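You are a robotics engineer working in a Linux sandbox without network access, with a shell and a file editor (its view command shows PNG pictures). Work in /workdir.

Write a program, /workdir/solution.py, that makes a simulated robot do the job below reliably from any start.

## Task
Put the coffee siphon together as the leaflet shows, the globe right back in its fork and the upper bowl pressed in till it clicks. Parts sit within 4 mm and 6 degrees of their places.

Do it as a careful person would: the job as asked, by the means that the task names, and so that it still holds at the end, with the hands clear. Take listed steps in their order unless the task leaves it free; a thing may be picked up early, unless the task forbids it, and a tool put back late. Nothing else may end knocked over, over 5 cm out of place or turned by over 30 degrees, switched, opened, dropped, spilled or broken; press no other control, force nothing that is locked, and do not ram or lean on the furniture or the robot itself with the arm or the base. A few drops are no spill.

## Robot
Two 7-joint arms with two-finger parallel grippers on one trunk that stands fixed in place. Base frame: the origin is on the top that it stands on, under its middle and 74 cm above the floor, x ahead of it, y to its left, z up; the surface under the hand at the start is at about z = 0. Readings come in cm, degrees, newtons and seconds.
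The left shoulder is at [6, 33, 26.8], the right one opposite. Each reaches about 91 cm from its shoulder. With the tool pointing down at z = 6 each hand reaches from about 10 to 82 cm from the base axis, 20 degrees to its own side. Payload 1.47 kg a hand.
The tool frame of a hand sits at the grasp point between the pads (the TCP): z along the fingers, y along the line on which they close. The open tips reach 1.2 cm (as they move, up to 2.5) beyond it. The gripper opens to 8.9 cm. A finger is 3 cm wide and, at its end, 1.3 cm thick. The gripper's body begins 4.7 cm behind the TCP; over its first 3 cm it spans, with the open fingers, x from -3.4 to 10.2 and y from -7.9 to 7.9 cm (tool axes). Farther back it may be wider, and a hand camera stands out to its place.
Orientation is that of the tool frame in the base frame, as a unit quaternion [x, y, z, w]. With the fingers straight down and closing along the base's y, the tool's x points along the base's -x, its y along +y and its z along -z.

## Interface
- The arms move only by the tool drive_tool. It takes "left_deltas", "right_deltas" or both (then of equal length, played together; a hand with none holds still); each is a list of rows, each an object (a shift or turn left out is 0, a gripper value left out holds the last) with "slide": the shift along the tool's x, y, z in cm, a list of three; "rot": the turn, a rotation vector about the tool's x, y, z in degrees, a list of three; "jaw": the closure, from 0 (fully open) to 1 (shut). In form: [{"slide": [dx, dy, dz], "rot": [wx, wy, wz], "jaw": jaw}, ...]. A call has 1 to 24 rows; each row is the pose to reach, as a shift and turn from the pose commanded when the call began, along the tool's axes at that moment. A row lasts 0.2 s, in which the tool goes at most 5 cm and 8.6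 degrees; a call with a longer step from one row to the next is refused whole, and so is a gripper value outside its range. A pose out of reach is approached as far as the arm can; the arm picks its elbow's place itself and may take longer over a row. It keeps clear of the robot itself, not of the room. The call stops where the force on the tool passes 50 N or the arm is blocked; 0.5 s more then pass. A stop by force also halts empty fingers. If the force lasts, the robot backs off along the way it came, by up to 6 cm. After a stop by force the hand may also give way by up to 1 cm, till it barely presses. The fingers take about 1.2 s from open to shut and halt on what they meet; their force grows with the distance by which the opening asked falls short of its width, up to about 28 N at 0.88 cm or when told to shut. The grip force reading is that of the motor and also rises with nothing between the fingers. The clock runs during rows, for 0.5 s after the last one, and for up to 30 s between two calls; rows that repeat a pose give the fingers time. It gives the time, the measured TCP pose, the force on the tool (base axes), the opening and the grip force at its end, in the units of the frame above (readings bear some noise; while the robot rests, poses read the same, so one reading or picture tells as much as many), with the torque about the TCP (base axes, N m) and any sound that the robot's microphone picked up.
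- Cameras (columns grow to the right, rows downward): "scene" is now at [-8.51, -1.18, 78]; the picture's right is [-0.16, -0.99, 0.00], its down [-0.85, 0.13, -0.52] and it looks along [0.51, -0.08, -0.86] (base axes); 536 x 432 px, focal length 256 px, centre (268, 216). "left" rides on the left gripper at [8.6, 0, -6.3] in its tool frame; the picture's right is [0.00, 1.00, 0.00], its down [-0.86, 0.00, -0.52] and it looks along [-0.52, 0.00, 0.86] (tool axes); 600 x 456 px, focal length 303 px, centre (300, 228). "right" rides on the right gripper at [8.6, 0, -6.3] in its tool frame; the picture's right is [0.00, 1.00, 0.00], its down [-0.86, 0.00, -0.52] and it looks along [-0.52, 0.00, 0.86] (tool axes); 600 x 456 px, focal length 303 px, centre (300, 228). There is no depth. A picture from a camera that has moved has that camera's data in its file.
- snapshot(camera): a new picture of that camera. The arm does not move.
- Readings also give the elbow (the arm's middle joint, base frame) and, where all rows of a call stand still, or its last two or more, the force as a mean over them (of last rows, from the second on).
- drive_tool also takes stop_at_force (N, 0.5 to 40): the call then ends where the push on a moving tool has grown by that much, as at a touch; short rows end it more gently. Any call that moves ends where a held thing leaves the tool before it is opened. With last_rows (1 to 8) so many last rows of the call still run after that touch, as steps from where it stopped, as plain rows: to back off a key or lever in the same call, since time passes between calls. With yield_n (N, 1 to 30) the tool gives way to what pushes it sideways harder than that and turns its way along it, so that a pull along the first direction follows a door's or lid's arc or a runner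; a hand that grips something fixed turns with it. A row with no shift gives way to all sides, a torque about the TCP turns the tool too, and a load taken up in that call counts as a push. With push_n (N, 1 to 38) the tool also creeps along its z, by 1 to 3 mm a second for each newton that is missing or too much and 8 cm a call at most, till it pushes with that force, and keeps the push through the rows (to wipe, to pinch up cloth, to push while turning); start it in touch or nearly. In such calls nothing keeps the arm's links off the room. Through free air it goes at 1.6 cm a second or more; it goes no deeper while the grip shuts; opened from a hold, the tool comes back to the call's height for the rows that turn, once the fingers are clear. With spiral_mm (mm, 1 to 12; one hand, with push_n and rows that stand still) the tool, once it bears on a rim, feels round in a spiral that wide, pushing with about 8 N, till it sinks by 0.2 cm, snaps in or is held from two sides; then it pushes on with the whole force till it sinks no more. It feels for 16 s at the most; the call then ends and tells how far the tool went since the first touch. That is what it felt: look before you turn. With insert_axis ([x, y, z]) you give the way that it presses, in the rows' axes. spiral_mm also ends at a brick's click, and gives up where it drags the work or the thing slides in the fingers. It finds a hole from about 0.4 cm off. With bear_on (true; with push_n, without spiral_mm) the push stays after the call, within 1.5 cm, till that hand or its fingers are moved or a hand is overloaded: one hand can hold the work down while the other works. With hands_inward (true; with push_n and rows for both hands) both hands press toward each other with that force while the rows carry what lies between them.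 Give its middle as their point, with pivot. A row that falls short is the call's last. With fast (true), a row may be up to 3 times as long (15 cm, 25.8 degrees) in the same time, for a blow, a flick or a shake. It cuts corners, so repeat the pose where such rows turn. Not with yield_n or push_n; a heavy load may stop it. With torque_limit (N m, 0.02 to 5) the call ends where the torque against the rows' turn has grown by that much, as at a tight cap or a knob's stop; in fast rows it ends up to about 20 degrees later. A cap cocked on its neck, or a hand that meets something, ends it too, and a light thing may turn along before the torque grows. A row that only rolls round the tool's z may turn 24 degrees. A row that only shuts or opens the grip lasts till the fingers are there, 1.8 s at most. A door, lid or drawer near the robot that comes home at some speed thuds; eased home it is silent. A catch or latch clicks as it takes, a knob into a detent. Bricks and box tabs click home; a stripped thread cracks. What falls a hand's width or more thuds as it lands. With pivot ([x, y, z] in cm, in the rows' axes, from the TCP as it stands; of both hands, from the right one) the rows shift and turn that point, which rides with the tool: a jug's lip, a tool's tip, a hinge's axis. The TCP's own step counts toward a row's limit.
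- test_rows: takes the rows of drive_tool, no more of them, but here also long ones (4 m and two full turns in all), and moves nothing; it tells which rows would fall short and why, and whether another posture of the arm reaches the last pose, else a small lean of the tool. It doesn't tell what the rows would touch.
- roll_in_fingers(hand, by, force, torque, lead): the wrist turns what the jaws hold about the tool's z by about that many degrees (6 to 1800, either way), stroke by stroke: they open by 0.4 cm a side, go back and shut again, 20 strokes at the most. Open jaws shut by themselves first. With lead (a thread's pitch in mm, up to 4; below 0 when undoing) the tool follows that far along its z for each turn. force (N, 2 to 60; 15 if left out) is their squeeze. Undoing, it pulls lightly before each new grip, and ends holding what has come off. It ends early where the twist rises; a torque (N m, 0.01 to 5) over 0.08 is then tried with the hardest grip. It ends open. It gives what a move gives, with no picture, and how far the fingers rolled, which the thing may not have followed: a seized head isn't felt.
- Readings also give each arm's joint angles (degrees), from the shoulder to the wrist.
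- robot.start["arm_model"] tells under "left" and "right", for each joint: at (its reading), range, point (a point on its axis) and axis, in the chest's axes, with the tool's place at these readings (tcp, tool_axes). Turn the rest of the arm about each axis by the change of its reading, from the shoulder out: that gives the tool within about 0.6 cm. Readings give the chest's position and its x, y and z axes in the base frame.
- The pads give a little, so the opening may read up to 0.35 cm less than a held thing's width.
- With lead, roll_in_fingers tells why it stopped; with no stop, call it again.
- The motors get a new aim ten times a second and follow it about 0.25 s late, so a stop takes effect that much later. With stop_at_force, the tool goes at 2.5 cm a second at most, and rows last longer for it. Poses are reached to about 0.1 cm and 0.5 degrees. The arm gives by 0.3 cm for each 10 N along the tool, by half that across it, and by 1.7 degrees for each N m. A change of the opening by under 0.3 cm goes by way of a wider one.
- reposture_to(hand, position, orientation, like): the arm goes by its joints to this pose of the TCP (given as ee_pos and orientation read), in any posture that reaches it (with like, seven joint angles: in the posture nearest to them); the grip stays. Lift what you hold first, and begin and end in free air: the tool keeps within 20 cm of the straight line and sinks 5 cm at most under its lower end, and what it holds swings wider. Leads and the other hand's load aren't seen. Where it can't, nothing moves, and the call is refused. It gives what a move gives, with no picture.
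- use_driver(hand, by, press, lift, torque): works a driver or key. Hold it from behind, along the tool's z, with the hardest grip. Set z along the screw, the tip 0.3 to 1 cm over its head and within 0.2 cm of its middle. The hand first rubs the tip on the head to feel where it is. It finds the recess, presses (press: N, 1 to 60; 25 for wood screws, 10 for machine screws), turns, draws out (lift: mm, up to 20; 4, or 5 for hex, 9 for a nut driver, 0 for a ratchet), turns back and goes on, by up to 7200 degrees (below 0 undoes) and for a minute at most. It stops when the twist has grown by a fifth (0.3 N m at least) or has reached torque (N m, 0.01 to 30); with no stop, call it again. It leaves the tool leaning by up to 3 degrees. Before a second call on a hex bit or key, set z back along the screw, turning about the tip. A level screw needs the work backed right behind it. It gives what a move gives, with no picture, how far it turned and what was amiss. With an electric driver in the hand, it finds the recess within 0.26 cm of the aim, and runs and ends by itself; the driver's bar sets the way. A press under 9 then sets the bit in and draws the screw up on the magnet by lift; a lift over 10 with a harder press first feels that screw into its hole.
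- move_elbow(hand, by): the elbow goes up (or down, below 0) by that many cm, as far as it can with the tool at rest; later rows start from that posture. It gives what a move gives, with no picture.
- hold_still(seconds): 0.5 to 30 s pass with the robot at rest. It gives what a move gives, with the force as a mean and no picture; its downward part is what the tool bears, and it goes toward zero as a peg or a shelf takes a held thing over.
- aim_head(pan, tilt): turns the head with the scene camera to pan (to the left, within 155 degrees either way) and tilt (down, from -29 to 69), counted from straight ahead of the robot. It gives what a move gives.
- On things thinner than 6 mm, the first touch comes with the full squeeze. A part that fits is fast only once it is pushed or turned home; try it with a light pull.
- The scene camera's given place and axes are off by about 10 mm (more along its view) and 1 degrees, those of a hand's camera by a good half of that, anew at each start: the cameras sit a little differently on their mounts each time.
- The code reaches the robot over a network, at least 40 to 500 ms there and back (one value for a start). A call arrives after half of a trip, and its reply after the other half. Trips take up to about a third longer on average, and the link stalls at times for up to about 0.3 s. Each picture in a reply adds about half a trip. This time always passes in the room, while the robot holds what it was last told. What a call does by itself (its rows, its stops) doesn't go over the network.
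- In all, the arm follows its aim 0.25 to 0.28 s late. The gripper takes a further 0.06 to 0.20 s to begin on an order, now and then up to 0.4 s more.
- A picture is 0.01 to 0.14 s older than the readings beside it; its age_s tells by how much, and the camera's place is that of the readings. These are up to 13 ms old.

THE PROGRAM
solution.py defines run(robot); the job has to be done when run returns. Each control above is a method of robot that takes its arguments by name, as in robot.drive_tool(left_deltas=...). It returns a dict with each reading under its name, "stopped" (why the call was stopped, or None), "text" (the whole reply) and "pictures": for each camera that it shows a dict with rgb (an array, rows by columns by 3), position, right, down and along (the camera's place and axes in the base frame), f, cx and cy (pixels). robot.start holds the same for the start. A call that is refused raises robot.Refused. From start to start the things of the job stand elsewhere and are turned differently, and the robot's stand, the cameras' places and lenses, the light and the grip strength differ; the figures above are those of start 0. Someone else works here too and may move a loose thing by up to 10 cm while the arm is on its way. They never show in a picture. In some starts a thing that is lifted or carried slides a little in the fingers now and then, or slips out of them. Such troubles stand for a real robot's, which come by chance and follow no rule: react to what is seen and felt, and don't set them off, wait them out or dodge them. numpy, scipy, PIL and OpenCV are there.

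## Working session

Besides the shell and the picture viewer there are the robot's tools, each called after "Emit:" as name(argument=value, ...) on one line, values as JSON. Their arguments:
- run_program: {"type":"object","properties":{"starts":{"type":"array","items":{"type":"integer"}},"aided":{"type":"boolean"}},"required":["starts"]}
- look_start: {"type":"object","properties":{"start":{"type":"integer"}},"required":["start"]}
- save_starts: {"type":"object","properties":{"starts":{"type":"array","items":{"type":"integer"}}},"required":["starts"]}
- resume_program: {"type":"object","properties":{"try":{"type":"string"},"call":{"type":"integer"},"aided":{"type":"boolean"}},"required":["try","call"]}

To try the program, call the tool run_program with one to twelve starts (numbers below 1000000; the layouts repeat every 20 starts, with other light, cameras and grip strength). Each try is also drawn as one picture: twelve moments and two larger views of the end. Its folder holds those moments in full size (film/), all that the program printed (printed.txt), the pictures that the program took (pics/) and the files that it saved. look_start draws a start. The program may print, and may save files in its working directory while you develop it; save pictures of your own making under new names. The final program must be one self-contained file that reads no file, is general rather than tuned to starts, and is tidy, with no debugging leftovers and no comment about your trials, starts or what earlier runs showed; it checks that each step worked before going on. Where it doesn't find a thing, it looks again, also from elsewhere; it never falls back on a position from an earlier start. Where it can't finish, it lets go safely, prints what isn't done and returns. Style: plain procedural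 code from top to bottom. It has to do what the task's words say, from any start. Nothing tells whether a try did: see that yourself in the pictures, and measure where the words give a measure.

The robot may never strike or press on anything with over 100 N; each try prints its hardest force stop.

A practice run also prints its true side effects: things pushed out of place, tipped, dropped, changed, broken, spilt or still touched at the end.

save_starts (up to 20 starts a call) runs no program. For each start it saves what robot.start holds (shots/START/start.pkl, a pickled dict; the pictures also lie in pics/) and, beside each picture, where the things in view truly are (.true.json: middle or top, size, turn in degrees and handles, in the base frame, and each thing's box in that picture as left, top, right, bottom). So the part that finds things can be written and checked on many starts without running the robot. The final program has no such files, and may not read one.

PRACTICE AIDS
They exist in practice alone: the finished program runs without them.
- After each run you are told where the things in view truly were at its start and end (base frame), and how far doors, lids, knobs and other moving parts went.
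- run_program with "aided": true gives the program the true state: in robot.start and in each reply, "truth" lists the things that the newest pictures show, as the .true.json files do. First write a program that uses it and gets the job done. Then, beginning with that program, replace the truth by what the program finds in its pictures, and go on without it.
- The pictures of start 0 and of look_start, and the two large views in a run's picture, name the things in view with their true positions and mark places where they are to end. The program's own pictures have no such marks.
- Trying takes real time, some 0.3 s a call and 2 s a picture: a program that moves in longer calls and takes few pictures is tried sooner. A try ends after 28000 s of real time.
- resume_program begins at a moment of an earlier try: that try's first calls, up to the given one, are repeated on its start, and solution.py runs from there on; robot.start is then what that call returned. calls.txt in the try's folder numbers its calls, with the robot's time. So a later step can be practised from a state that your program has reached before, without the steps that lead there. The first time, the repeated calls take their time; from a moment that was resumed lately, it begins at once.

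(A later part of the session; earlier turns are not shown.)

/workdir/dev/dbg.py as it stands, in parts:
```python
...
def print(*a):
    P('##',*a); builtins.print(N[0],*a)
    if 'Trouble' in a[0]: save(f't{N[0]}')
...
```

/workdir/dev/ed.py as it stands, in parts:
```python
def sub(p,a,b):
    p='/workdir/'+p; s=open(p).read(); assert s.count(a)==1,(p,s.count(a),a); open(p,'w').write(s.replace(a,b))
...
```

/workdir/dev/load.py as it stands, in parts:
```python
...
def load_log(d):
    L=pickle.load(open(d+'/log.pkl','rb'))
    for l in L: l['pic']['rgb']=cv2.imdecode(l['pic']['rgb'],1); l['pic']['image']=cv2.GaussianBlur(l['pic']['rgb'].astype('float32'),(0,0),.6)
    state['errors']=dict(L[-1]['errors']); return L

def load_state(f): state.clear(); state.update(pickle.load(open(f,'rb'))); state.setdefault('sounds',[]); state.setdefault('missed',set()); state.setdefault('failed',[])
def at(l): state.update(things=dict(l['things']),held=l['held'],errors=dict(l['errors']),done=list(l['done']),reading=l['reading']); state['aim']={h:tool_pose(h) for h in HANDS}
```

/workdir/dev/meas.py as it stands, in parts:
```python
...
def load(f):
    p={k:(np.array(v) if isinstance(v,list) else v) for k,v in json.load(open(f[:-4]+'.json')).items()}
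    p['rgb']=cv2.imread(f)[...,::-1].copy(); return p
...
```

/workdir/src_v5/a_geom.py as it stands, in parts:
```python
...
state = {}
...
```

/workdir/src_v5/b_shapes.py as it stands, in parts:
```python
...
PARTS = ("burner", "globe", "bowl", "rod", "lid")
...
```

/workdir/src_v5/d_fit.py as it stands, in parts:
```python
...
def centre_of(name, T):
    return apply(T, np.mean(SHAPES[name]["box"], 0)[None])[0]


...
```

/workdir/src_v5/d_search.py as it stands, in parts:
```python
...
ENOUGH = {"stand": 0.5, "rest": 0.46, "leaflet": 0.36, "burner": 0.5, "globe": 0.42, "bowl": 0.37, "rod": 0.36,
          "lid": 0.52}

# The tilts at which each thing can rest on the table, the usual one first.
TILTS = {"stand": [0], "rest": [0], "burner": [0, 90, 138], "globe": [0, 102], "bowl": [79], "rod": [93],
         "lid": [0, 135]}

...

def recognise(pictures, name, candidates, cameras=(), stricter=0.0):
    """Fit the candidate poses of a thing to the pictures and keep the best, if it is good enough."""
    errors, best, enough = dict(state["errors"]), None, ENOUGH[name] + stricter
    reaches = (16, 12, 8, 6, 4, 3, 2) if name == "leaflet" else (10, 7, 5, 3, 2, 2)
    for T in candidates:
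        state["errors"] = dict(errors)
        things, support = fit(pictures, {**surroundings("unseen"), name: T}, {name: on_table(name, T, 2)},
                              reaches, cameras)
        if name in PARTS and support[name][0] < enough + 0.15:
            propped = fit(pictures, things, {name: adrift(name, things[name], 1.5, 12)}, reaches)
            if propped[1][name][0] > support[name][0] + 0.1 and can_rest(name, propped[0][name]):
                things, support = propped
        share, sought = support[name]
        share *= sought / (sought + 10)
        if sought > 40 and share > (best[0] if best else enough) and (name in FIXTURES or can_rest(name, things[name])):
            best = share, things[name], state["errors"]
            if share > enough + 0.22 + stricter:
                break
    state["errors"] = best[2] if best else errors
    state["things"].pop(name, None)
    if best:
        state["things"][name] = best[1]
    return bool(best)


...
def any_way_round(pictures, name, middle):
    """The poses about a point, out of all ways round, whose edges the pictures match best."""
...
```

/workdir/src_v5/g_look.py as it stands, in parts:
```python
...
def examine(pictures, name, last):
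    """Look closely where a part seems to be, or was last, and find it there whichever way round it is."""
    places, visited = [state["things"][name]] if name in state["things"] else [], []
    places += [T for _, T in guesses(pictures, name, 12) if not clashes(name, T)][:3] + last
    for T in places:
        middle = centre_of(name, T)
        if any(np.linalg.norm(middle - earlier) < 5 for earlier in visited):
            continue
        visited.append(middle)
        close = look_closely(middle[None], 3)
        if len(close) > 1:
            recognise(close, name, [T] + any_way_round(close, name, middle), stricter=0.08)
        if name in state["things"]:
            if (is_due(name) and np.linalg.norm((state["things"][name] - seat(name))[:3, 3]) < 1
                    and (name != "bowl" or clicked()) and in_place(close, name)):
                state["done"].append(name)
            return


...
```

```bash
cd /workdir; cat src/f_plan.py; grep -v "recognise\|in_place" runs/039_start299/log.txt | cut -c1-170 | head -120
```

```text
# ---------------------------------------------------------------- ways to take a part and to put it in

HOST = {"burner": "stand", "globe": "stand", "bowl": "globe", "rod": "bowl", "lid": "bowl"}
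SEAT = {"burner": BASE_TOP, "globe": FORK_TOP - COLLAR_LOW, "bowl": GLOBE_TOP - BOWL_SEAT,
        "rod": BOWL_RIM - ROD_SUNK - ROD_TOP, "lid": BOWL_RIM - LID_SEAT}

# The hand's angle from the vertical as it sets the burner under the fork, with its camera underneath or on top.
UNDER_FORK = (49, -73)


def grip(width, height, inset, tilt, cost=0.0, final=True):
    """A hold across a part's axis, whose point at this height lies inset from the fingertips.

    tilt: the hand's angle from the axis, above 0 with its camera underneath.
    final: whether the part can be put in with this hold, and not only be moved on the table.
    """
    pose = shift(z=height) @ turn(y=tilt) @ turn(x=180) @ shift(z=inset - tip_depth(width))
    return {"width": width, "pose": pose, "cost": cost, "final": final}


GRIPS = {
    "burner": [grip(4.9, 2.5, 0.9, 42, 0.5), grip(4.9, 2.45, 0.85, -66)]
    + [grip(4.9, 1.9, 1.0, t, abs(t) / 30, final=False) for t in (0, -25, 25, -50, 50)]
    + [grip(4.9, 1.7, 1.0, t, 2.5, final=False) for t in (-138, -115, -90, 90, 115, 138)],
    "globe": [grip(4.92, 10.9, 1.0, 0)] + [grip(4.92, 11.2, 0.95, t, 5) for t in (-20, 20)]
    + [grip(4.92, 11.55, 0.9, t, 7) for t in (-85, -60, 60, 85)]
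    + [grip(4.92, 10.5, 1.2, t, 6, final=False) for t in (-80, -55, 55, 80)]
    + [grip(7.76, 3.8, 1.1, t, 7, final=False) for t in (-135, -110, -85, -62, 62, 85, 110, 135)],
    "bowl": [grip(5.84, 15.2, 1.5, t, abs(abs(t) - 80) / 40) for t in (-95, -75, -55, 55, 75, 95)]
    + [grip(5.84, 17.3, 1.2, t, 2.5) for t in (-90, -70, 70, 90)]
    + [grip(3.1, 7.5, 0.75, t, 1, final=False) for t in (-105, -90, -70, 70, 90, 105)]
    + [grip(1.16, 6.0, 0.8, t, 2.5, final=False) for t in (-90, 90)]
    + [grip(1.16, 4.5, 0.7, t, 3.5, final=False) for t in (-70, 70)],
    "rod": [grip(1.3, 11.8, 0.9, 0)] + [grip(1.3, 12.0, 0.8, t, 5) for t in (-25, 25)]
    + [grip(1.3, 12.2, 0.5, t, 6) for t in (-92, 92)]
    + [grip(2.0, height, inset, side * t, 7, final=False) for side in (-1, 1) for height, inset, t in (
        (5.3, 0.9, 93), (4.6, 0.4, 68), (6.0, 0.4, 118), (3.9, -0.2, 48), (6.7, -0.2, 138))],
    "lid": [grip(1.78, 2.5, 0.9, 0)] + [grip(1.78, 2.8, 0.7, t, 5) for t in (-20, 20)]
    + [grip(6.16, 1.9, 0.8, t, 7) for t in (-95, -80, 80, 95)] + [grip(6.16, 0.8, 0.7, 150, 7, final=False)],
}


def seat(name):
    """Where a part belongs, with the x axis of the stand."""
    host = state["things"][HOST[name]]
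    z = host[:3, 2]
    y = unit(np.cross(z, state["things"]["stand"][:3, 0]))
    T = host.copy()
    T[:3, :3] = np.array([np.cross(y, z), y, z]).T
    return T @ shift(z=SEAT[name])


def is_due(name):
    """Whether all parts that come before this one are in place."""
    return set(PARTS[:PARTS.index(name)]) <= set(state["done"])


def between(poses, counts):
    """A path through the poses with so many steps from each to the next."""
    out = [poses[0]]
    for a, b, n in zip(poses, poses[1:], counts):
        d = to_twist(inverse(a) @ b)
        out += [a @ from_twist(d * k / n) for k in range(1, n + 1)]
    return np.array(out)


def hold_on(T, tool):
    """The tool's pose on a part, with the part's frame spun about its axis as in the grips."""
    hold = inverse(T) @ tool
    return turn(z=-np.degrees(np.arctan2(hold[0, 1], -hold[1, 1]))) @ hold


def way_in(name, hold, spin):
    """Four poses of a part on its way to where it is let go. hold is the tool's pose on the part.

    The last one keeps the fingertips over the fork for the globe, and over the bowl's rim for the rod.
    """
    T, spun = seat(name), turn(z=spin)
    if name == "burner":
        tilt = np.degrees(np.arctan2(-hold[0, 2], -hold[2, 2]))
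        side, angle = np.sign(tilt), np.clip(UNDER_FORK[int(tilt < 0)] - tilt, -14, 14)
        lean = shift(2.3 * np.sign(angle)) @ turn(y=angle) @ shift(-2.3 * np.sign(angle))
        return np.array([T @ spun @ shift(side * x, 0, z) @ lean for x, z in ((6, 5), (4, 0.9), (0, 0.9), (0, 0))])
    fingertips = apply(hold, finger_balls(GRIPS[name][0]["width"])[:, :3])[:, 2].min()
    if name == "globe":
        T = T @ shift(z=np.clip(COLLAR_LOW + 0.15 - fingertips, 0, 0.4))
        return np.array([T @ shift(x, 0, z) @ spun for x, z in ((8, 4), (7.5, 0.35), (-0.07, 0.35), (-0.07, 0))])
    heights = {"bowl": (13, 11, 2.5, 0), "rod": (15.5, 14, 6, ROD_SUNK + ROD_TOP + 0.35 - fingertips),
               "lid": (6, 3, 1.2, 0)}[name]
    return np.array([T @ shift(z=z) @ spun for z in heights])


def way_out(name, tool, far):
    """Where the open hand draws back to from a part that it has put in."""
    if name == "burner":
        return shift(*(-far * unit(tool[:3, 2] * [1, 1, 0]) + UP)) @ tool
    return shift(z=0.5) @ tool @ shift(z=-far)


def squeeze_cost(gap):
    return 2.5 * np.maximum(1.2 - gap, 0) ** 2 + 0.2 * np.maximum(3 - gap, 0)


def ways_to_put(name, hold, width, spins=None):
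    """Tool paths that put a part in and leave it, as (cost, path, spin)."""
    things, found = surroundings(name), []
    strangers = surroundings(*PARTS[:PARTS.index(name) + 1], "stand")
    balls, load = hand_balls(width + 0.8), thing_balls(name)
    for spin in spins or np.arange(0, 360, 7.5 if name == "burner" else 15):
        poses = way_in(name, hold, spin) @ hold
        for first, far in ((poses[0], 7), (shift(z=2) @ poses[1], 4.5)):
            path = between([first, *poses[1:], way_out(name, poses[-1], far)], (2, 4, 1, 3))
            palm = world_gap(moved(path, PALM), things).min()
            if palm < 0.35 or world_gap(moved(path, balls), things).min() < 0.03:
                continue
            gap = min(palm, world_gap(moved(path[:8] @ inverse(hold), load), strangers).min())
            if gap > 0.35:
                found.append((squeeze_cost(gap) + (7 - far) / 2, path, spin))
                break
    return found


def ways_to_push():
    """Tool paths on which shut fingertips come up to the globe's collar from before the fork, as (cost, path)."""
    globe, fingers, found = state["things"]["globe"], finger_balls(0), []
    tips = fingers[(fingers[:, 3] == 0) & (fingers[:, 2] > tip_depth(0) - 1.2), :3]
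    for bearing, tilt, roll in product(range(-120, 121, 30), (30, 45, 65, 90), range(0, 360, 90)):
        tool = turn(z=bearing) @ turn(y=tilt) @ turn(x=180) @ turn(z=roll)
        points = apply(tool, tips)
        lead = points[points[:, 0] < points[:, 0].min() + 0.15].mean(0)
        for z in (-0.9, -0.4, 0.5):
            touch = globe @ shift(*[COLLAR_RADIUS, 0, GLOBE_TOP + z] - lead) @ tool
            near = shift(*globe[:3, 0]) @ touch
            path = np.array([near @ shift(z=-6), near @ shift(z=-3), near, touch])
            gap = min(world_gap(moved(path, hand_balls(0)), surroundings("globe")).min(),
                      world_gap(moved(path[:3], hand_balls(0)), {"globe": globe}).min())
            if gap > 0.3 and world_gap(moved(touch[None], fingers), {"globe": globe})[0] < 0.3:
                found.append((squeeze_cost(gap) + squeeze_cost(world_gap(moved(path, PALM), surroundings()).min() - 0.7)
                              + abs(bearing) / 45, path))
                break
    return found


def own_side_first(hand, ways):
    """The ways, with more cost on those in which the wrist crosses over into the other arm's view."""
    side = 1 if hand == "left" else -1
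    return [(cost + 2 * max(side * path[7][1, 2], 0), path, spin) for cost, path, spin in ways]


def natural_tilts(name):
    """The tilts at which a part can be set down: its usual one, and those not far from the one that it has now."""
    tilt = angle_between(state["things"][name][:3, 2], UP)
    return [t for t in TILTS[name] if t == TILTS[name][0] or -55 < t - tilt < 18]


def settled(name, T):
    """The pose in which a part that is let go on the table comes to rest."""
    tilt = min(TILTS[name], key=lambda t: abs(t - angle_between(T[:3, 2], UP)))
    return shift(*centre_of(name, T)[:2]) @ turn(z=np.degrees(np.arctan2(T[1, 2], T[0, 2]))) @ resting(name, tilt)


def free_spots(name, tilt, count):
    """Poses at this tilt in which a part stands on free table, the roomiest and nearest first."""
    pose, near = resting(name, tilt), state["things"][name][:2, 3]
    sides_in = -ConvexHull(state["table"]).equations
    grid = np.mgrid[6:80:3, -54:55:3].reshape(2, -1).T
    grid = grid[(grid @ sides_in[:, :2].T + sides_in[:, 2]).min(1) > 2]
    turned = np.array([turn(z=a) @ pose for a in (range(0, 360, 30) if tilt else [0])])
    poses = np.concatenate([shift(x, y) @ turned for x, y in grid])
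    points = apply(poses, thing_balls(name)[::5, :3])
    inside = (points[..., :2] @ sides_in[:, :2].T + sides_in[:, 2]).min((1, 2))
    posts = np.array([MAST[0], column_balls("left")[0], column_balls("right")[0]])
    from_posts = np.linalg.norm(points[:, :, None, :2] - posts[:, :2], axis=-1).min((1, 2)) - 10
    gap = distance(surroundings(name, "unseen"), points.reshape(-1, 3), 9).reshape(len(poses), -1).min(1)
    room = np.min([gap, from_posts, 3 * inside + 4, 0 * gap + 9], 0)
    worth = room - np.linalg.norm(poses[:, :2, 3] - near, axis=1) / 20
    spots = []
    for pose in poses[[i for i in np.argsort(-worth) if room[i] > 1]]:
        if all(np.linalg.norm(pose[:3, 3] - s[:3, 3]) + angle_between(pose[:3, 2], s[:3, 2]) / 10 > 8 for s in spots):
            spots.append(pose)
            if len(spots) == count:
                break
    return spots


def ways_to_set_down(name, hold, width, spots):
    """Tool paths that set a part down at one of the spots and leave it, as (cost, path, spot)."""
    things, found, balls = surroundings(name, "unseen"), [], hand_balls(width + 1.0)
    for k, spot in enumerate(spots):
        tools = np.array([spot @ turn(z=spin) @ hold for spin in range(0, 360, 15)])
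        for tool in tools[(tools[:, 2, 2] < 0.12) & (abs(tools[:, 2, 1]) < 0.3)]:
            path = between([shift(z=9) @ tool, tool, shift(z=1) @ tool @ shift(z=-7)], (3, 2))
            if world_gap(moved(path, balls), things).min() > 0.15:
                found.append((squeeze_cost(world_gap(moved(path, PALM), things).min()) + 0.4 * k + 4 * abs(tool[2, 1]),
                              path, spot))
    return found


def ways_clear(name, T, tool, balls):
    """The shortest ways by which a hand gets a part that it holds clear of the others, as (cost, poses)."""
    things, load, found = surroundings(name), thing_balls(name), []
    in_a_hole = T[2, 2] > 0.8 and distance(things, apply(T, SHAPES[name]["edges"][:, 0])).min() < -0.45
    floor = -3.0 if in_a_hole else np.minimum(distance(things, apply(T, load[:, :3])) - 0.15, 0.4)
    ahead = T[:3, 2] if T[2, 2] < 0.9 else state["things"]["stand"][:3, 0]
    height = 14 if name in ("bowl", "rod") and T[2, 3] > 7.5 else 8
    for far in (0, 2, 4, 6, 8, 11, 14):
        for a in np.arctan2(ahead[1], ahead[0]) + np.arange(8 if far else 1) * np.pi / 4:
            x, y = far * np.cos(a), far * np.sin(a)
            moves = between([np.eye(4), shift(z=0.5), shift(x, y, 0.5), shift(x, y, height)], (1, 6, 6))
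            gaps = distance(things, apply(moves @ T, load[:, :3]).reshape(-1, 3)).reshape(len(moves), -1)
            if (gaps >= floor).all() and world_gap(moved(moves @ tool, balls), things).min() > 0.15:
                found.append((0.3 * far + squeeze_cost(gaps[8:].min()) / 3 * bool(far), moves[[1, 7, 13]] @ tool))
        if found:
            break
    return found


def ways_to_take(name, T, hold):
    """Tool paths that take a thing and lift it, as (cost, path, opening on the way there)."""
    things, found = surroundings(name), []
    shut = hand_balls(hold["width"])
    level = np.degrees(np.arctan2(T[2, 1], T[2, 0]))
    tools = np.array([T @ turn(z=level + spin) @ hold["pose"] for spin in range(0, 360, 15)])
    tools[:, 2, 3] += np.clip(0.21 - world_gap(moved(tools, shut), {}), 0, 0.35)
    tools = tools[tools[:, 2, 2] < (0.1 if T[2, 3] > 10 else -0.2)]
    for tool in tools[world_gap(moved(tools, shut), things) > 0.2] if len(tools) else []:
        best = None
        for extra, before in [(e, b) for e in (2.6, 1.2) for b in (tool @ shift(z=-7), shift(z=7) @ tool)]:
            width = min(hold["width"] + extra, OPEN)
            balls = moved(between([before, tool], [5]), hand_balls(width))
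            gap = world_gap(balls, things).min()
            cost = squeeze_cost(gap) + (2.6 - extra) * 0.7
            if gap > 0.2 and (not best or cost < best[0] - 0.05) and world_gap(balls[:-1], {name: T}).min() > 0.2:
                best = cost, before, width
        roll = abs(np.degrees(np.arcsin(tool[2, 1])))
        for cost, poses in ways_clear(name, T, tool, shut) if best else []:
            found.append((best[0] + cost + roll / 15 + hold["cost"],
                          between([best[1], tool, *poses], (2, 1, 3, 2)), best[2]))
    return found


def best_postures(hand, ways, things, tries=8):
    """The ways that the arm can follow, as (cost, way, postures), the best first."""
    if not ways:
        return []
    ranked = rank_postures(hand, np.array([way[1] for way in ways]), things, joints(hand), tries)
    return sorted([(cost + ways[i][0], ways[i], q) for cost, i, q in ranked], key=lambda entry: entry[0])


def plans_to_take(name, T, spots=None):
    """Ways to take a part so that the same hand can put it in, or set it down at one of the spots.

    Each is (cost, hand, hold, way, postures), and the best comes first.
    """
    plans = []
    for hold in sorted(GRIPS[name], key=lambda hold: hold["cost"]):
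        if (spots is None and not hold["final"]) or (plans and plans[0][0] < hold["cost"] + 2):
            continue
        takes = ways_to_take(name, T, hold)
        if not takes:
            continue
        if spots is None:
            onward = ways_to_put(name, hold["pose"], hold["width"])
        else:
            onward = ways_to_set_down(name, hold["pose"], hold["width"], spots)
        for hand in HANDS:
            ends = best_postures(hand, onward, surroundings(name))
            if ends:
                spare = ends[min(3, len(ends) - 1)][0] + 2 / len(ends)
                spare += state["failed"].count((name, hand, hold["width"]))
                plans += [(cost + spare, hand, hold, way, q)
                          for cost, way, q in best_postures(hand, takes, surroundings())[:3]]
        plans.sort(key=lambda plan: plan[0])
    return plans


[37 t76 p9] survey [] stand[ 44.3 -15.5   8.9]@0 rest[28.3  4.9  5.2]@0 leaflet[ 48.9 -60.9  13.3]@0 burner[57.2 -2.   2.3]@0 lid[31.4 19.5  1.5]@0 globe[ 55.6 -26.9   5.
[37 t76 p9] INSTALL burner real 204
[37 t76 p9]  aside ('burner', 'burner', inf) False
[37 t76 p9]  aside ('bowl', 'burner', inf) False
[37 t76 p9]  take globe right cost 1.4 tilt -0 w 7.5
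[43 t114 p11]   confirm globe:0.60/152 [-0.16  0.15  0.  ] err[-0.02 -0.12 -0.01] tilt 0.0/0
[46 t118 p12]   confirm globe:0.57/154 [-0.01  0.02  0.  ] err[-0.03 -0.1  -0.01] tilt 0.0/0
[49 t125 p12]     drive_tool right w0.0 g22.3 F[0.9, 0.2, -0.1] M[0.01, 0.02, 0.01] z15.8 stopped in row 6 (right hand): the held thing left the tool; the commanded pose 
[50 t127 p12] ## Trouble: the globe is no longer in the fingers.
[99 t247 p24]   examined globe [ 55.31 -26.53   5.64] globe:0.22/379 err[ 0.01 -0.03  0.04] tilt 0.5/0 [55.3, -26.5, 5.6]
[99 t247 p24] survey [] stand[ 44.3 -15.5   8.9]@0 rest[28.3  4.9  5.2]@0 leaflet[ 48.9 -60.9  13.3]@0 burner[57.2 -2.   2.3]@0 lid[31.4 19.5  1.5]@0 bowl[38.  -0.2  2.5]
[99 t247 p24] INSTALL burner real 459
[99 t247 p24]  aside ('burner', 'burner', inf) False
[99 t247 p24]  aside ('bowl', 'burner', inf) False
[99 t247 p24]  take globe left cost 8.6 tilt -20 w 7.5
[106 t290 p26]   confirm globe:0.68/132 [ 0.01 -0.03  0.  ] err[ 0.02 -0.06  0.04] tilt 0.5/0
[109 t293 p27]    confirm raised globe:0.02/142
[109 t293 p27] ## Trouble: the globe is not where it was.
[155 t411 p39]   examined globe [ 29.53 -27.4    3.57] globe:0.32/308 err[ 0.13 -0.1  -0.03] tilt 101.5/102 [29.4, -27.3, 3.6]
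[155 t411 p39] survey [] stand[ 44.3 -15.4   8.9]@0 rest[28.3  5.   5.2]@0 leaflet[ 48.9 -60.9  13.3]@0 burner[57.2 -2.   2.3]@0 lid[31.4 19.5  1.5]@0 bowl[38.  -0.2  2.5
[155 t411 p39] INSTALL burner real 676
[155 t411 p39]  take burner right cost 5.5 tilt 42 w 7.5
[162 t430 p41]   confirm burner:0.83/94 [ 0.03 -0.15 -0.  ] err[ 0.23 -0.34  0.  ] tilt 0.0/0
[165 t434 p42]   confirm burner:0.86/88 [-0.03  0.03 -0.  ] err[ 0.2  -0.31  0.  ] tilt 0.0/0
[168 t443 p42]   lifted w4.87 g27.8 F[0.2, -0.4, -0.7] M[-0.02, 0.0, 0.0] z11.57
[172 t453 p43]   brought 1.5 90.0 w4.87 g27.4 F[0.7, -0.6, -0.7] M[-0.01, 0.0, 0.0] z10.04
[188 t482 p48]   measure True 3 burner:0.63/201 stand:0.61/1398 slid [ 0.17 -0.1  -0.11  1.65] host [-0.13  0.2   0.06] err[ 0.05 -0.19  0.07] tilt 8.8/7
[198 t502 p50]   measure True 2 burner:0.63/132 stand:0.61/692 slid [-0.01 -0.01 -0.03 -0.23] host [ 0.   -0.   -0.01] err[ 0.06 -0.16 -0.  ] tilt 8.6/7
[203 t508 p50]     drive_tool right w4.87 g27.3 F[-0.3, -0.3, -1.3] M[-0.04, -0.05, -0.05] z4.96 stopped in row 7 (right hand): the force on the tool changed by as much a
[204 t510 p50]   insert True w4.87 g27.2 F[0.4, -0.8, -0.4] M[-0.02, 0.02, 0.0] z4.98 off [-0.06  0.01 -0.08  0.17  0.04]
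[218 t537 p54] INSTALL globe real 872
[218 t537 p54]  take globe left cost 14.2 tilt 110 w 8.9
[226 t580 p56]   confirm globe:0.47/166 [-0.13  0.2   0.09] err[-0.    0.1   0.05] tilt 100.4/102
[229 t583 p57]   confirm globe:0.45/163 [0.07 0.11 0.06] err[0.07 0.2  0.12] tilt 101.0/102
[232 t592 p57]   lifted w7.85 g27.3 F[0.2, 0.2, -0.7] M[0.02, 0.02, 0.01] z12.69
[236 t603 p58]   brought 3.4 [ 23.74 -19.75   4.73] w7.85 g27.7 F[-0.1, 0.5, -0.6] M[0.01, -0.01, 0.03] z13.55
[238 t609 p58]     drive_tool left w7.85 g26.8 F[0.2, 0.0, 0.8] M[-0.07, 0.0, -0.02] z4.69 stopped in row 6 (left hand): the force on the tool changed by as much as was a
[246 t627 p59]  aside ('globe', 'globe', inf) True
[246 t627 p59]  take globe right cost 14.7 tilt 85 w 7.5
[254 t639 p61]   confirm globe:0.64/128 [0.52 0.29 0.02] err[ 0.04 -0.17  0.08] tilt 100.8/101
[257 t643 p62]   confirm globe:0.63/143 [-0.04 -0.02 -0.  ] err[-0.   -0.19  0.08] tilt 100.6/101
[260 t652 p62]   lifted w4.65 g26.1 F[-0.7, 0.7, -1.8] M[0.03, 0.06, 0.02] z11.79
[263 t659 p63]     drive_tool right w0.84 g1.5 F[0.2, -1.7, -0.4] M[0.0, 0.08, -0.11] z28.62 stopped in row 18 (right hand): the held thing left the tool; the commanded p
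[264 t661 p63] ## Trouble: the globe is no longer in the fingers.
[346 t856 p83]   examined globe False globe:0.17/371  [10.2, 4.7, 3.6]
[419 t1054 p101]   examined globe False globe:0.18/398  [10.2, 4.7, 3.6]
[419 t1054 p101] survey ['burner'] stand[ 44.3 -15.4   8.9]@0 rest[28.3  5.   5.2]@0 leaflet[ 48.9 -60.9  13.3]@0 burner[ 42.7 -16.7   3.8]@0 lid[31.4 19.5  1.5]@0 bowl[3
[419 t1054 p101] INSTALL globe real 1570
[419 t1054 p101] ## Trouble: the globe is nowhere to be seen.
[509 t1292 p124]   examined globe False globe:0.21/187  [10.2, 4.7, 3.6]
[609 t1547 p147]   examined globe False globe:0.09/366  [10.2, 4.7, 3.6]
[609 t1547 p147] survey ['burner'] stand[ 44.3 -15.4   8.9]@0 rest[28.3  5.   5.2]@0 leaflet[ 48.9 -60.8  13.3]@0 burner[ 42.7 -16.7   3.8]@0 lid[31.3 19.5  1.5]@0 bowl[3
[609 t1547 p147] INSTALL globe real 2137
[609 t1547 p147] ## Trouble: the globe is nowhere to be seen.
[694 t1784 p167]   examined globe False globe:0.15/270  [10.2, 4.7, 3.6]
[772 t1998 p185]   examined globe False globe:0.18/308  [10.2, 4.7, 3.6]
[772 t1998 p185] survey ['burner'] stand[ 44.3 -15.4   8.9]@0 rest[28.3  5.   5.2]@0 leaflet[ 48.8 -61.   13.3]@0 burner[ 42.7 -16.7   3.8]@0 lid[31.3 19.5  1.5]@0 bowl[3
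[772 t1998 p185] INSTALL globe real 2572
[772 t1998 p185] ## Trouble: the globe is nowhere to be seen.
[823 t2130 p199]   examined globe [10.24  4.58  3.58] globe:0.22/337 err[ 0.04 -0.12 -0.02] tilt 101.0/102 [10.2, 4.7, 3.6]
[823 t2130 p199] survey ['burner'] stand[ 44.3 -15.4   8.9]@0 rest[28.3  5.   5.2]@0 leaflet[ 48.8 -60.9  13.3]@0 burner[ 42.7 -16.7   3.8]@0 lid[31.4 19.5  1.5]@0 bowl[3
[823 t2130 p199] INSTALL globe real 2708
[823 t2130 p199]  take globe left cost 18.8 tilt 110 w 8.9
[833 t2178 p201]   confirm globe:0.42/166 [0. 0. 0.] err[ 0.04 -0.12 -0.02] tilt 101.0/102
[836 t2182 p202]   confirm globe:0.45/160 [ 0.08  0.17 -0.02] err[ 0.12  0.05 -0.04] tilt 103.3/102
[839 t2190 p202]   lifted w7.71 g27.5 F[-0.1, 0.3, -1.7] M[0.03, 0.0, 0.02] z12.44
[844 t2208 p203]   brought 3.4 [ 23.74 -19.75   4.73] w7.71 g27.7 F[0.0, 0.1, -1.6] M[-0.04, -0.02, -0.02] z13.48
[846 t2214 p203]     drive_tool left w7.71 g27.3 F[0.0, -0.4, -0.3] M[-0.04, -0.01, -0.01] z4.54 stopped in row 6 (left hand): the force on the tool changed by as much as
[854 t2230 p204]  aside ('globe', 'globe', inf) True
[854 t2230 p204]  take globe left cost 15.3 tilt 85 w 7.5
[862 t2247 p206]    confirm raised globe:0.27/130
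[862 t2247 p206] ## Trouble: the globe is not where it was.
[923 t2405 p220]   examined globe [ 20.26 -15.49   3.52] globe:0.19/294 err[ 0.06 -0.09  0.02] tilt 101.0/101 [20.2, -15.4, 3.5]
[923 t2405 p220] survey ['burner'] stand[ 44.3 -15.4   8.9]@0 rest[28.3  4.9  5.2]@0 leaflet[ 48.9 -60.8  13.3]@0 burner[ 42.7 -16.7   3.8]@0 lid[31.4 19.5  1.5]@0 bowl[3
[923 t2405 p220] INSTALL globe real 3089
[923 t2405 p220]  take globe right cost 15.3 tilt -62 w 8.9
[930 t2450 p222]   confirm globe:0.79/153 [-0.12  0.19  0.04] err[-0.06  0.1   0.05] tilt 100.6/101
[933 t2453 p223]   seems_gone leaflet ['right'] leaflet:0.32/347 err[ 0.08 -0.34 -0.02] tilt 0.0/0
[936 t2453 p226]   seems_gone leaflet ['scene', 'left', 'right'] leaflet:0.31/347 err[ 0.08 -0.34 -0.02] tilt 0.0/0
[936 t2453 p226] ## Trouble: the leaflet is not where it was.
[990 t2576 p240]   examined globe [ 20.32 -15.54   3.41] globe:0.26/359 err[ 0.12 -0.14 -0.09] tilt 100.2/101 [20.2, -15.4, 3.5]
[990 t2576 p240] survey ['burner'] stand[ 44.3 -15.4   8.9]@0 rest[28.3  5.   5.2]@0 leaflet[ 48.8 -61.   13.3]@0 burner[ 42.7 -16.7   3.8]@0 lid[31.4 19.5  1.5]@0 bowl[3
[990 t2576 p240] INSTALL globe real 3286
[990 t2576 p240]  take globe right cost 15.2 tilt -60 w 7.5
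[998 t2616 p242]   confirm globe:0.77/148 [-0.17  0.27  0.08] err[-0.05  0.14 -0.  ] tilt 99.4/101
[1001 t2619 p243]   confirm globe:0.81/139 [0.01 0.03 0.04] err[-0.04  0.16  0.04] tilt 100.0/101
[1004 t2628 p243]   lifted w4.99 g26.9 F[-0.7, -0.8, -0.5] M[0.09, 0.04, 0.0] z11.47
[1009 t2644 p244]   brought 0.0 [ 57.   -30.    -0.02] w4.99 g27.2 F[-0.3, 0.0, -1.4] M[-0.02, -0.01, 0.0] z21.18
[1011 t2649 p244]     drive_tool right w4.99 g27.3 F[0.0, -0.4, 0.9] M[0.06, 0.02, -0.03] z12.51 stopped in row 5 (right hand): the force on the tool changed by as much a
[1017 t2663 p245]  aside ('globe', 'globe', 13.03168922878299) True
[1017 t2663 p245]  take globe right cost 3.1 tilt -0 w 7.5
[1023 t2674 p247]    confirm raised globe:0.16/152
[1023 t2674 p247] ## Trouble: the globe is not where it was.
[1079 t2812 p261]   examined globe [ 57.28 -31.74   5.61] globe:0.21/348 err[ 0.08 -0.14  0.01] tilt 0.6/0 [57.2, -31.6, 5.6]
[1079 t2812 p261] survey ['burner'] stand[ 44.3 -15.4   8.9]@0 rest[28.3  4.9  5.2]@0 leaflet[ 48.9 -60.8  13.3]@0 burner[ 42.7 -16.7   3.8]@0 lid[31.4 19.5  1.5]@0 bowl[
[1079 t2812 p261] INSTALL globe real 3509
[1079 t2812 p261]  take globe right cost 3.8 tilt -0 w 7.5
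[1085 t2826 p263]   confirm globe:0.67/151 [-0.03 -0.05  0.  ] err[ 0.05 -0.19  0.01] tilt 0.6/0
[1088 t2830 p264]   confirm globe:0.70/153 [-0.    0.03  0.  ] err[ 0.05 -0.16  0.01] tilt 0.6/0
[1091 t2838 p264]   lifted w4.94 g27.2 F[0.0, 0.7, -0.2] M[-0.02, 0.01, -0.01] z20.28
[1095 t2847 p265]   brought 0.0 135 w4.94 g26.9 F[-0.8, 0.3, -1.5] M[0.03, 0.02, 0.03] z23.29
[1113 t2882 p270]   measure True 3 globe:0.56/291 stand:0.65/1017 slid [-0.02 -0.16 -0.16  1.33] host [0.03 0.06 0.  ] err[ 0.1  -0.21  0.11] tilt 1.4/1
[1123 t2903 p272]   measure True 2 globe:0.65/218 stand:0.62/729 slid [-0.02  0.   -0.01 -0.46] host [ 0.03 -0.04 -0.  ] err[ 0.21 -0.18  0.13] tilt 0.6/1
[1124 t2905 p272]     drive_tool right w4.94 g27.1 F[-0.3, 0.3, -0.8] M[0.01, 0.02, 0.02] z19.76 stopped in row 1 (right hand): the force on the tool changed by as much a
[1126 t2908 p272]     drive_tool right w4.94 g26.7 F[0.0, 0.3, 0.0] M[-0.03, 0.02, 0.0] z19.34 stopped in row 5 (right hand): the force on the tool changed by as much as 
[1127 t2910 p272]   insert True w4.94 g27.6 F[-0.1, 0.3, 1.4] M[-0.02, 0.0, 0.01] z19.34 off [ 0.1  -0.01  0.02 -0.06 -0.4 ]
[1142 t2940 p276] INSTALL bowl real 3668
[1142 t2940 p276]  take bowl right cost 3.2 tilt -75 w 8.4
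[1149 t2954 p278]   confirm bowl:0.66/99 rod:0.00/0 [-0.08  0.1   0.11] err[ 0.   -0.05  0.12] tilt 79.0/79
[1152 t2957 p279]   confirm bowl:0.88/81 rod:0.00/0 [ 0.07  0.02 -0.  ] err[ 0.07 -0.02  0.11] tilt 78.7/79
[1155 t2966 p279]   lifted w5.93 g27.7 F[0.0, -0.4, -1.4] M[0.0, -0.07, -0.04] z12.04
[1159 t2975 p280]   brought 0.0 120 w5.9 g26.0 F[-0.5, 0.2, -1.1] M[0.0, 0.01, -0.03] z37.23
[1161 t2976 p281]   seems_gone stand ['left'] stand:0.29/164 err[ 0.11 -0.1   0.  ] tilt 0.0/0
[1185 t3014 p291]   measure True 3 bowl:0.53/282 globe:0.56/240 slid [ 0.3  -0.03 -0.37 -5.76] host [-0.14 -0.02 -0.08] err[ 0.02 -0.2  -0.07] tilt 5.7/6
[1193 t3032 p292]   seems_gone stand ['left'] stand:0.32/232 err[ 0.11 -0.1   0.  ] tilt 0.0/0
[1198 t3034 p296]   measure True 2 bowl:0.61/155 globe:0.53/126 slid [ 0.06  0.01 -0.02  0.06] host [-0.04  0.03 -0.03] err[ 0.02 -0.17 -0.13] tilt 0.1/0
[1203 t3042 p296]     drive_tool left w5.9 g26.6 F[1.2, 0.2, 0.7] M[0.01, -0.04, 0.02] z24.72 stopped in row 15 (left hand): the force on the tool changed by as much as w
[1205 t3044 p296]     drive_tool left w5.9 g26.5 F[0.4, -0.5, 1.7] M[0.02, -0.03, -0.03] z24.7 None []
[1206 t3045 p296]     drive_tool left w5.9 g26.4 F[-1.7, 1.4, 5.0] M[0.21, 0.08, 0.0] z24.62 None ['heard: snap']
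[1207 t3046 p296]     drive_tool left w5.9 g26.5 F[-0.5, 1.6, 6.2] M[0.34, 0.08, 0.03] z24.61 None []
```

```bash
cd /workdir; cat src/e_move.py; grep -h "seems_gone" runs/03[3789]_*/log.txt | grep "'scene', 'left'" | cut -c1-170
```

```text
# ---------------------------------------------------------------- moving

CAMERA = shift(8.6, 0, -6.3) @ turn(y=-31.2) @ turn(z=90)
OUT_OF_REACH = "out of reach"


def surroundings(*without):
    return {name: T for name, T in state["things"].items() if name not in without}


def call(control, **arguments):
    """Use one of the robot's controls and keep its readings."""
    try:
        reply = getattr(state["robot"], control)(**arguments)
    except state["robot"].Refused as refusal:
        raise Trouble(f"{control} was refused: {refusal}") from refusal
    if "left_ee_pos" in reply:
        state["reading"] = reply
        state["sounds"] += re.findall(r"heard: (.*)", reply["text"])
        if state["held"]:
            hand, name, hold = state["held"]
            state["things"][name] = tool_pose(hand) @ inverse(hold)
    return reply


def clicked():
    """Whether the bowl has been heard to click in, and not to pop out again."""
    heard = re.findall("snap|click|pop", " ".join(state["sounds"]))
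    return bool(heard) and heard[-1] != "pop"


def pause(seconds=0.5):
    call("hold_still", seconds=seconds)


def check_hold():
    """Make sure that the part which is being carried is still between the fingers."""
    if state["held"]:
        hand, name, _ = state["held"]
        if state["reading"][hand + "_grip_force"] < 12 or state["reading"].get("stopped"):
            pause(1.5)
        if opening(hand) < 0.4 or state["reading"][hand + "_grip_force"] < 5:
            state["held"] = None
            del state["things"][name]
            state["doubted"].add(name)
            raise Trouble(f"the {name} is no longer in the fingers")


def snapshot(camera):
    return as_picture(camera, call("snapshot", camera=camera)["pictures"][camera])


def seems_gone(pictures, name):
    """Whether one of the pictures lacks a thing's edges where it should show them, and no other has them."""
    loose, lacking = {name: on_table(name, state["things"][name], 0.3)}, False
    for picture in pictures:
        share, sought = fit([picture], state["things"], loose, (5, 3, 2))[1][name]
        if share > 0.5 and sought > 15:
            return False
        lacking |= share < 0.33 and sought > (40 if picture["camera"] in HANDS else 15)
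    return lacking


def look(camera):
    """A picture, taken at rest. Once the things are known, it also has to show that none has been moved."""
    pause()
    check_hold()
    picture = snapshot(camera)
    watched = set() if "unseen" in state["things"] else set(state["things"]) - state["doubted"] - state["missed"]
    for name in sorted(watched - set(state["done"])):
        if seems_gone([picture], name) and seems_gone([snapshot(camera) for camera in CAMERA_SLACK], name):
            state["doubted"].add(name)
            state["missed"].add(name)
            raise Trouble(f"the {name} is not where it was")
    return picture


def drive(hand, poses, **options):
    """Move the tool through the poses, one row each. Returns why it stopped, or None."""
    for first in range(0, len(poses), 24):
        part = poses[first:first + 24]
        twists = [to_twist(inverse(state["aim"][hand]) @ T) for T in part]
        rows = [{"slide": d[:3].tolist(), "rot": d[3:].tolist()} for d in twists]
        stopped = call("drive_tool", **{hand + "_deltas": rows}, **options)["stopped"]
        if not stopped and (abs(to_twist(inverse(part[-1]) @ tool_pose(hand))) > [2, 2, 2, 5, 5, 5]).any():
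            stopped = OUT_OF_REACH
        state["aim"][hand] = tool_pose(hand) if stopped else part[-1]
        check_hold()
        if stopped:
            return stopped
    return None


def glide(hand, *poses, step=2.0, **options):
    """Move the tool in straight lines from pose to pose. Returns why it stopped, or None."""
    return drive(hand, polyline([state["aim"][hand], *poses], step, 2 * step)[1:], **options)


def home_in(hand, goal, **options):
    """Glide to a pose and take up what the arm lags behind its aim. Returns why it stopped, or None."""
    stopped = glide(hand, goal, **options)
    for _ in range(3):
        miss = inverse(tool_pose(hand)) @ goal
        if stopped or (abs(to_twist(miss)) < [0.04, 0.04, 0.04, 0.25, 0.25, 0.25]).all():
            break
        stopped = glide(hand, state["aim"][hand] @ miss, **options)
    return stopped


def set_opening(hand, width):
    call("drive_tool", **{hand + "_deltas": [{"jaw": float(np.clip(1 - width / OPEN, 0, 1))}]})


def alike(hand, a, b, tolerance=4):
    """Whether two postures have the wrist the same way round, and their elbows this near."""
    elbows = chain(hand, [a, b])[1][:, 3]
    return np.linalg.norm(elbows[0] - elbows[1]) < tolerance and abs(a - b).max() < 60


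def reposture(hand, end, goal):
    """Take the arm to a posture, in halves if the robot refuses the whole way. Tells whether it got there."""
    try:
        stopped = call("reposture_to", hand=hand, position=goal[:3, 3].tolist(), like=end.tolist(),
                       orientation=Rotation.from_matrix(goal[:3, :3]).as_quat().tolist())["stopped"]
    except Trouble:
        middle = (joints(hand) + end) / 2
        return (abs(end - middle).max() > 8 and reposture(hand, middle, chain(hand, middle)[0][0])
                and abs(joints(hand) - end).max() < 1.5 * abs(end - middle).max() and reposture(hand, end, goal))
    state["aim"][hand] = tool_pose(hand) if stopped else goal
    check_hold()
    if stopped:
        raise Trouble(f"the {hand} arm stopped: {stopped}")
    return alike(hand, joints(hand), end)


def postures_along(hand, path):
    """The postures that the arm takes as its tool is led from where it is along a path; None if it can't follow."""
    postures, kept = follow(hand, joints(hand)[None], np.r_[[tool_pose(hand)], path][None])
    return postures[0, 1:] if kept[0] else None


def can_lead(hand, path, planned, things, tolerance):
    """Whether the arm, with its tool led along a path, keeps near the planned postures and about as clear as they."""
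    led = postures_along(hand, path)
    return (led is not None and alike(hand, led[-1], planned[-1], tolerance)
            and (arm_gap(hand, led, things) > np.minimum(arm_gap(hand, planned, things) - 0.7, LEAST_BERTH)).all())


def can_go_on(hand, path, things):
    """Whether the tool is near the start of a path, and the arm can follow that path from there and keep clear."""
    postures = postures_along(hand, path)
    return (np.linalg.norm(to_twist(inverse(tool_pose(hand)) @ path[0]) * [5, 5, 5, 1, 1, 1]) < 22
            and postures is not None and arm_gap(hand, postures, things).min() > 0.5)


def lead(hand, path):
    """Lead the tool through free air along a path. Tells whether it got there."""
    stopped = glide(hand, *path, step=3.5)
    if stopped not in (None, OUT_OF_REACH):
        raise Trouble(f"the {hand} arm stopped: {stopped}")
    return not stopped


def pass_along(hand, route, onward, postures, things, may_lead):
    """Take the arm along a route to the start of an onward path with its postures. Tells whether it got there.

    Where the arm can follow, its tool is led: by its joints it may go to another posture than the one asked for.
    """
    stops = [q for a, b in zip(route, route[1:]) for q in np.linspace(a, b, int(abs(b - a).max() / 60) + 2)[1:]]
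    legs = [np.linspace(a, b, int(abs(b - a).max() / 6) + 2)[1:] for a, b in zip([route[0], *stops], stops)]
    paths = [chain(hand, leg)[0] for leg in legs]
    paths[-1][-1] = onward[0]
    for k, (leg, path) in enumerate(zip(legs, paths)):
        remaining = np.concatenate(paths[k:])
        if may_lead and can_lead(hand, np.r_[remaining, onward], np.concatenate([*legs[k:], postures]), things, 8):
            return lead(hand, remaining)
        led = may_lead and leg is not legs[-1] and can_lead(hand, path, leg, things, 5)
        if not (lead(hand, path) if led else reposture(hand, leg[-1], path[-1])):
            return False
    return True


def travel(options, things):
    """Take an arm to the start of the best that it can reach of (cost, hand, tool path, postures, opening or None).

    Where the robot refuses a route or leaves it, a new one is planned. Returns the option's index, or None.
    """
    order = list(range(len(options)))
    if options and "unseen" not in things:
        look("scene")
    for attempt in range(4):
        k, route = first_route([options[i] for i in order], things)
        if not route:
            break
        chosen = order.pop(k)
        _, hand, path, postures, width = options[chosen]
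        if width is not None:
            set_opening(hand, width)
        if pass_along(hand, route, path, postures, things, may_lead=attempt != 2):
            return chosen
        order = [i for i in order if options[i][1] == hand] + [chosen]
    return None


def go_to_one_of(hand, poses):
    """Take the empty hand to the easiest of the poses. Tells whether there was one."""
    things = surroundings()
    poses = poses[world_gap(moved(poses, carried_balls(hand)), things) > 2.5]
    ranked = rank_postures(hand, poses[:, None], things, joints(hand), 6)[:3] if len(poses) else []
    return travel([(cost, hand, poses[i, None], q, None) for cost, i, q in ranked], things) is not None


def view_poses(target, away, leans, bearings, rolls=range(0, 360, 30)):
    """Tool poses that aim the hand's camera at a point, leaning from straight above toward the bearings."""
    return np.array([shift(*target) @ turn(z=b) @ turn(y=lean) @ shift(z=away) @ turn(z=r - b) @ turn(x=180)
                     for lean in leans for b in bearings for r in rolls]) @ inverse(CAMERA)


def park(hand):
    """Fold an arm away, high and to its own side, with its camera on the table there."""
    side = 1 if hand == "left" else -1
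    for x, y in ((36, 48), (46, 36), (20, 52)):
        poses = view_poses((x, side * y, 0), 58, [20], [side * 130])
        if np.linalg.norm((tool_pose(hand) @ CAMERA - poses[0] @ CAMERA)[:3, 3]) < 2 or go_to_one_of(hand, poses):
            return


def withdraw(hand):
    """Draw a hand, with what it holds, out from among the things and up."""
    tool, balls = tool_pose(hand), carried_balls(hand)
    things = surroundings("unseen", *(state["held"] or ())[1:2])
    if tool[2, 3] > 40 and world_gap(moved(tool[None], balls), things)[0] > 2.5:
        return
    frame = state["things"].get("stand", np.eye(4))
    ways = [-tool[:3, 2]] + [(frame @ turn(z=a))[:3, 0] + 0.04 * UP for a in range(0, 360, 45)]
    rise, choices = shift(z=max(34 - tool[2, 3], 9)), []
    for out in [0 * UP] + [far * way for far in (4, 8, 14) for way in ways]:
        corners = [shift(*out) @ tool, rise @ shift(*out) @ tool]
        path = polyline([tool, *corners], 1.5, 1)[1:]
        postures, kept = follow(hand, joints(hand)[None], path[None, ::3])
        gaps = np.r_[world_gap(moved(path, balls), things), arm_gap(hand, postures[0], things)]
        choices.append((np.sum(np.maximum(0.5 - gaps, 0) ** 2) + 0.02 * np.linalg.norm(out) + 0.5 * (not kept[0]),
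                        corners))
    corners = min(choices, key=lambda choice: choice[0])[1]
    glide(hand, corners[0], shift(z=6) @ corners[0], stop_at_force=8)
    glide(hand, shift(z=corners[1][2, 3] - state["aim"][hand][2, 3]) @ state["aim"][hand], step=3)


[64 t135 p19]   seems_gone stand ['scene', 'left', 'right'] stand:0.14/337 err[ 7.82  3.11 -0.05] tilt 0.0/0
[235 t616 p66]   seems_gone rod ['scene', 'left', 'right'] rod:0.32/47 err[ 0.12 -0.05 -0.05] tilt 0.0/0
[219 t587 p57]   seems_gone rod ['scene', 'left', 'right'] rod:0.40/7 err[-0.16  1.61 -0.35] tilt 0.5/0
[47 t105 p14]   seems_gone globe ['scene', 'left', 'right'] globe:0.18/60 err[-11.29 -10.72   1.99] tilt 0.0/102
[164 t391 p39]   seems_gone bowl ['scene', 'left', 'right'] bowl:0.23/105 err[-0.24 -0.33  0.16] tilt 80.9/79
[936 t2453 p226]   seems_gone leaflet ['scene', 'left', 'right'] leaflet:0.31/347 err[ 0.08 -0.34 -0.02] tilt 0.0/0
```

```bash
cd /workdir; cp -r src src_v6; python - <<'E'
exec(open('dev/ed.py').read())
import inspect
print(open('dev/ed.py').read())
E
```

```text
def sub(p,a,b):
    p='/workdir/'+p; s=open(p).read(); assert s.count(a)==1,(p,s.count(a),a); open(p,'w').write(s.replace(a,b))
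def block(p,a,b,new):
    p='/workdir/'+p; s=open(p).read(); i=s.index(a); j=s.index(b,i+1) if b else len(s); open(p,'w').write(s[:i]+new+s[j:])
```

```bash
cd /workdir; python - <<'E'
exec(open('dev/ed.py').read())
sub('src/d_search.py','''          "lid": 0.52}
''','''          "lid": 0.52}

# The same for a search from close by. Less will do for the globe: as it lies, its collar shows askew through the glass.
ENOUGH_CLOSE = {"burner": 0.58, "globe": 0.36, "bowl": 0.42, "rod": 0.44, "lid": 0.6}
''')
sub('src/d_search.py','cameras=(), stricter=0.0):','cameras=(), close=False):')
sub('src/d_search.py','None, ENOUGH[name] + stricter','None, (ENOUGH_CLOSE if close else ENOUGH)[name]')
sub('src/d_search.py','if name in PARTS and support[name][0] < enough + 0.15:','if name in PARTS and (close or support[name][0] < enough + 0.15):')
sub('src/d_search.py','if share > enough + 0.22 + stricter:','if share > enough + 0.22 and not close:')
sub('src/g_look.py','stricter=0.08','close=True')
E
grep -n stricter src/*.py; awk 'length>120' src/*.py
cat > /tmp/a.py <<'E'
exec(open('/workdir/dev/load.py').read())
for d,Ns in (('runs/039_start258',(43,46,59,62,76,90)),('runs/039_start299',(77,80,83,115))):
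    load_state(sorted(glob.glob(d+'/state_t*.pkl'))[-1]); L=load_log(d)
    for N in Ns:
        at(L[N-1]); ps=[l['pic'] for l in L[N-3:N]]; T0=state['things'].get('globe')
        A=sum(np.eye(3)-np.outer(p['pose'][:3,2],p['pose'][:3,2]) for p in ps); b=sum((np.eye(3)-np.outer(p['pose'][:3,2],p['pose'][:3,2]))@p['pose'][:3,3] for p in ps)
        mid=np.linalg.solve(A,b)
        r=recognise(ps,'globe',([T0] if T0 is not None else [])+any_way_round(ps,'globe',mid),close=True)
        print(d,N,r,r and centre_of('globe',state['things']['globe']),mid,L[N-1]['truth']['globe']['centre'])
E
OMP_NUM_THREADS=1 python /tmp/a.py
```

```text
runs/039_start258 43 True [ 20.49 -15.41   3.58] [ 20.37 -15.37   3.47] [20.6, -15.4, 3.6]
runs/039_start258 46 False False [ 10.41 -17.49   3.48] [20.6, -15.4, 3.6]
runs/039_start258 59 True [ 20.53 -15.36   3.65] [ 20.37 -15.33   3.6 ] [20.6, -15.4, 3.6]
runs/039_start258 62 False False [ 10.97 -18.48   3.46] [20.6, -15.4, 3.6]
runs/039_start258 76 True [ 20.51 -15.41   3.59] [ 20.35 -15.47   3.47] [20.6, -15.4, 3.6]
runs/039_start258 90 True [ 20.54 -15.41   3.61] [ 20.28 -15.39   3.48] [20.6, -15.4, 3.6]
runs/039_start299 77 True [10.22  4.56  3.62] [10.24  4.41  3.64] [10.2, 4.7, 3.6]
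runs/039_start299 80 False False [ 51.49 -41.63   3.32] [10.2, 4.7, 3.6]
runs/039_start299 83 False False [41.63  2.41  3.7 ] [10.2, 4.7, 3.6]
runs/039_start299 115 True [10.26  4.56  3.63] [10.24  4.58  3.52] [10.2, 4.7, 3.6]
```

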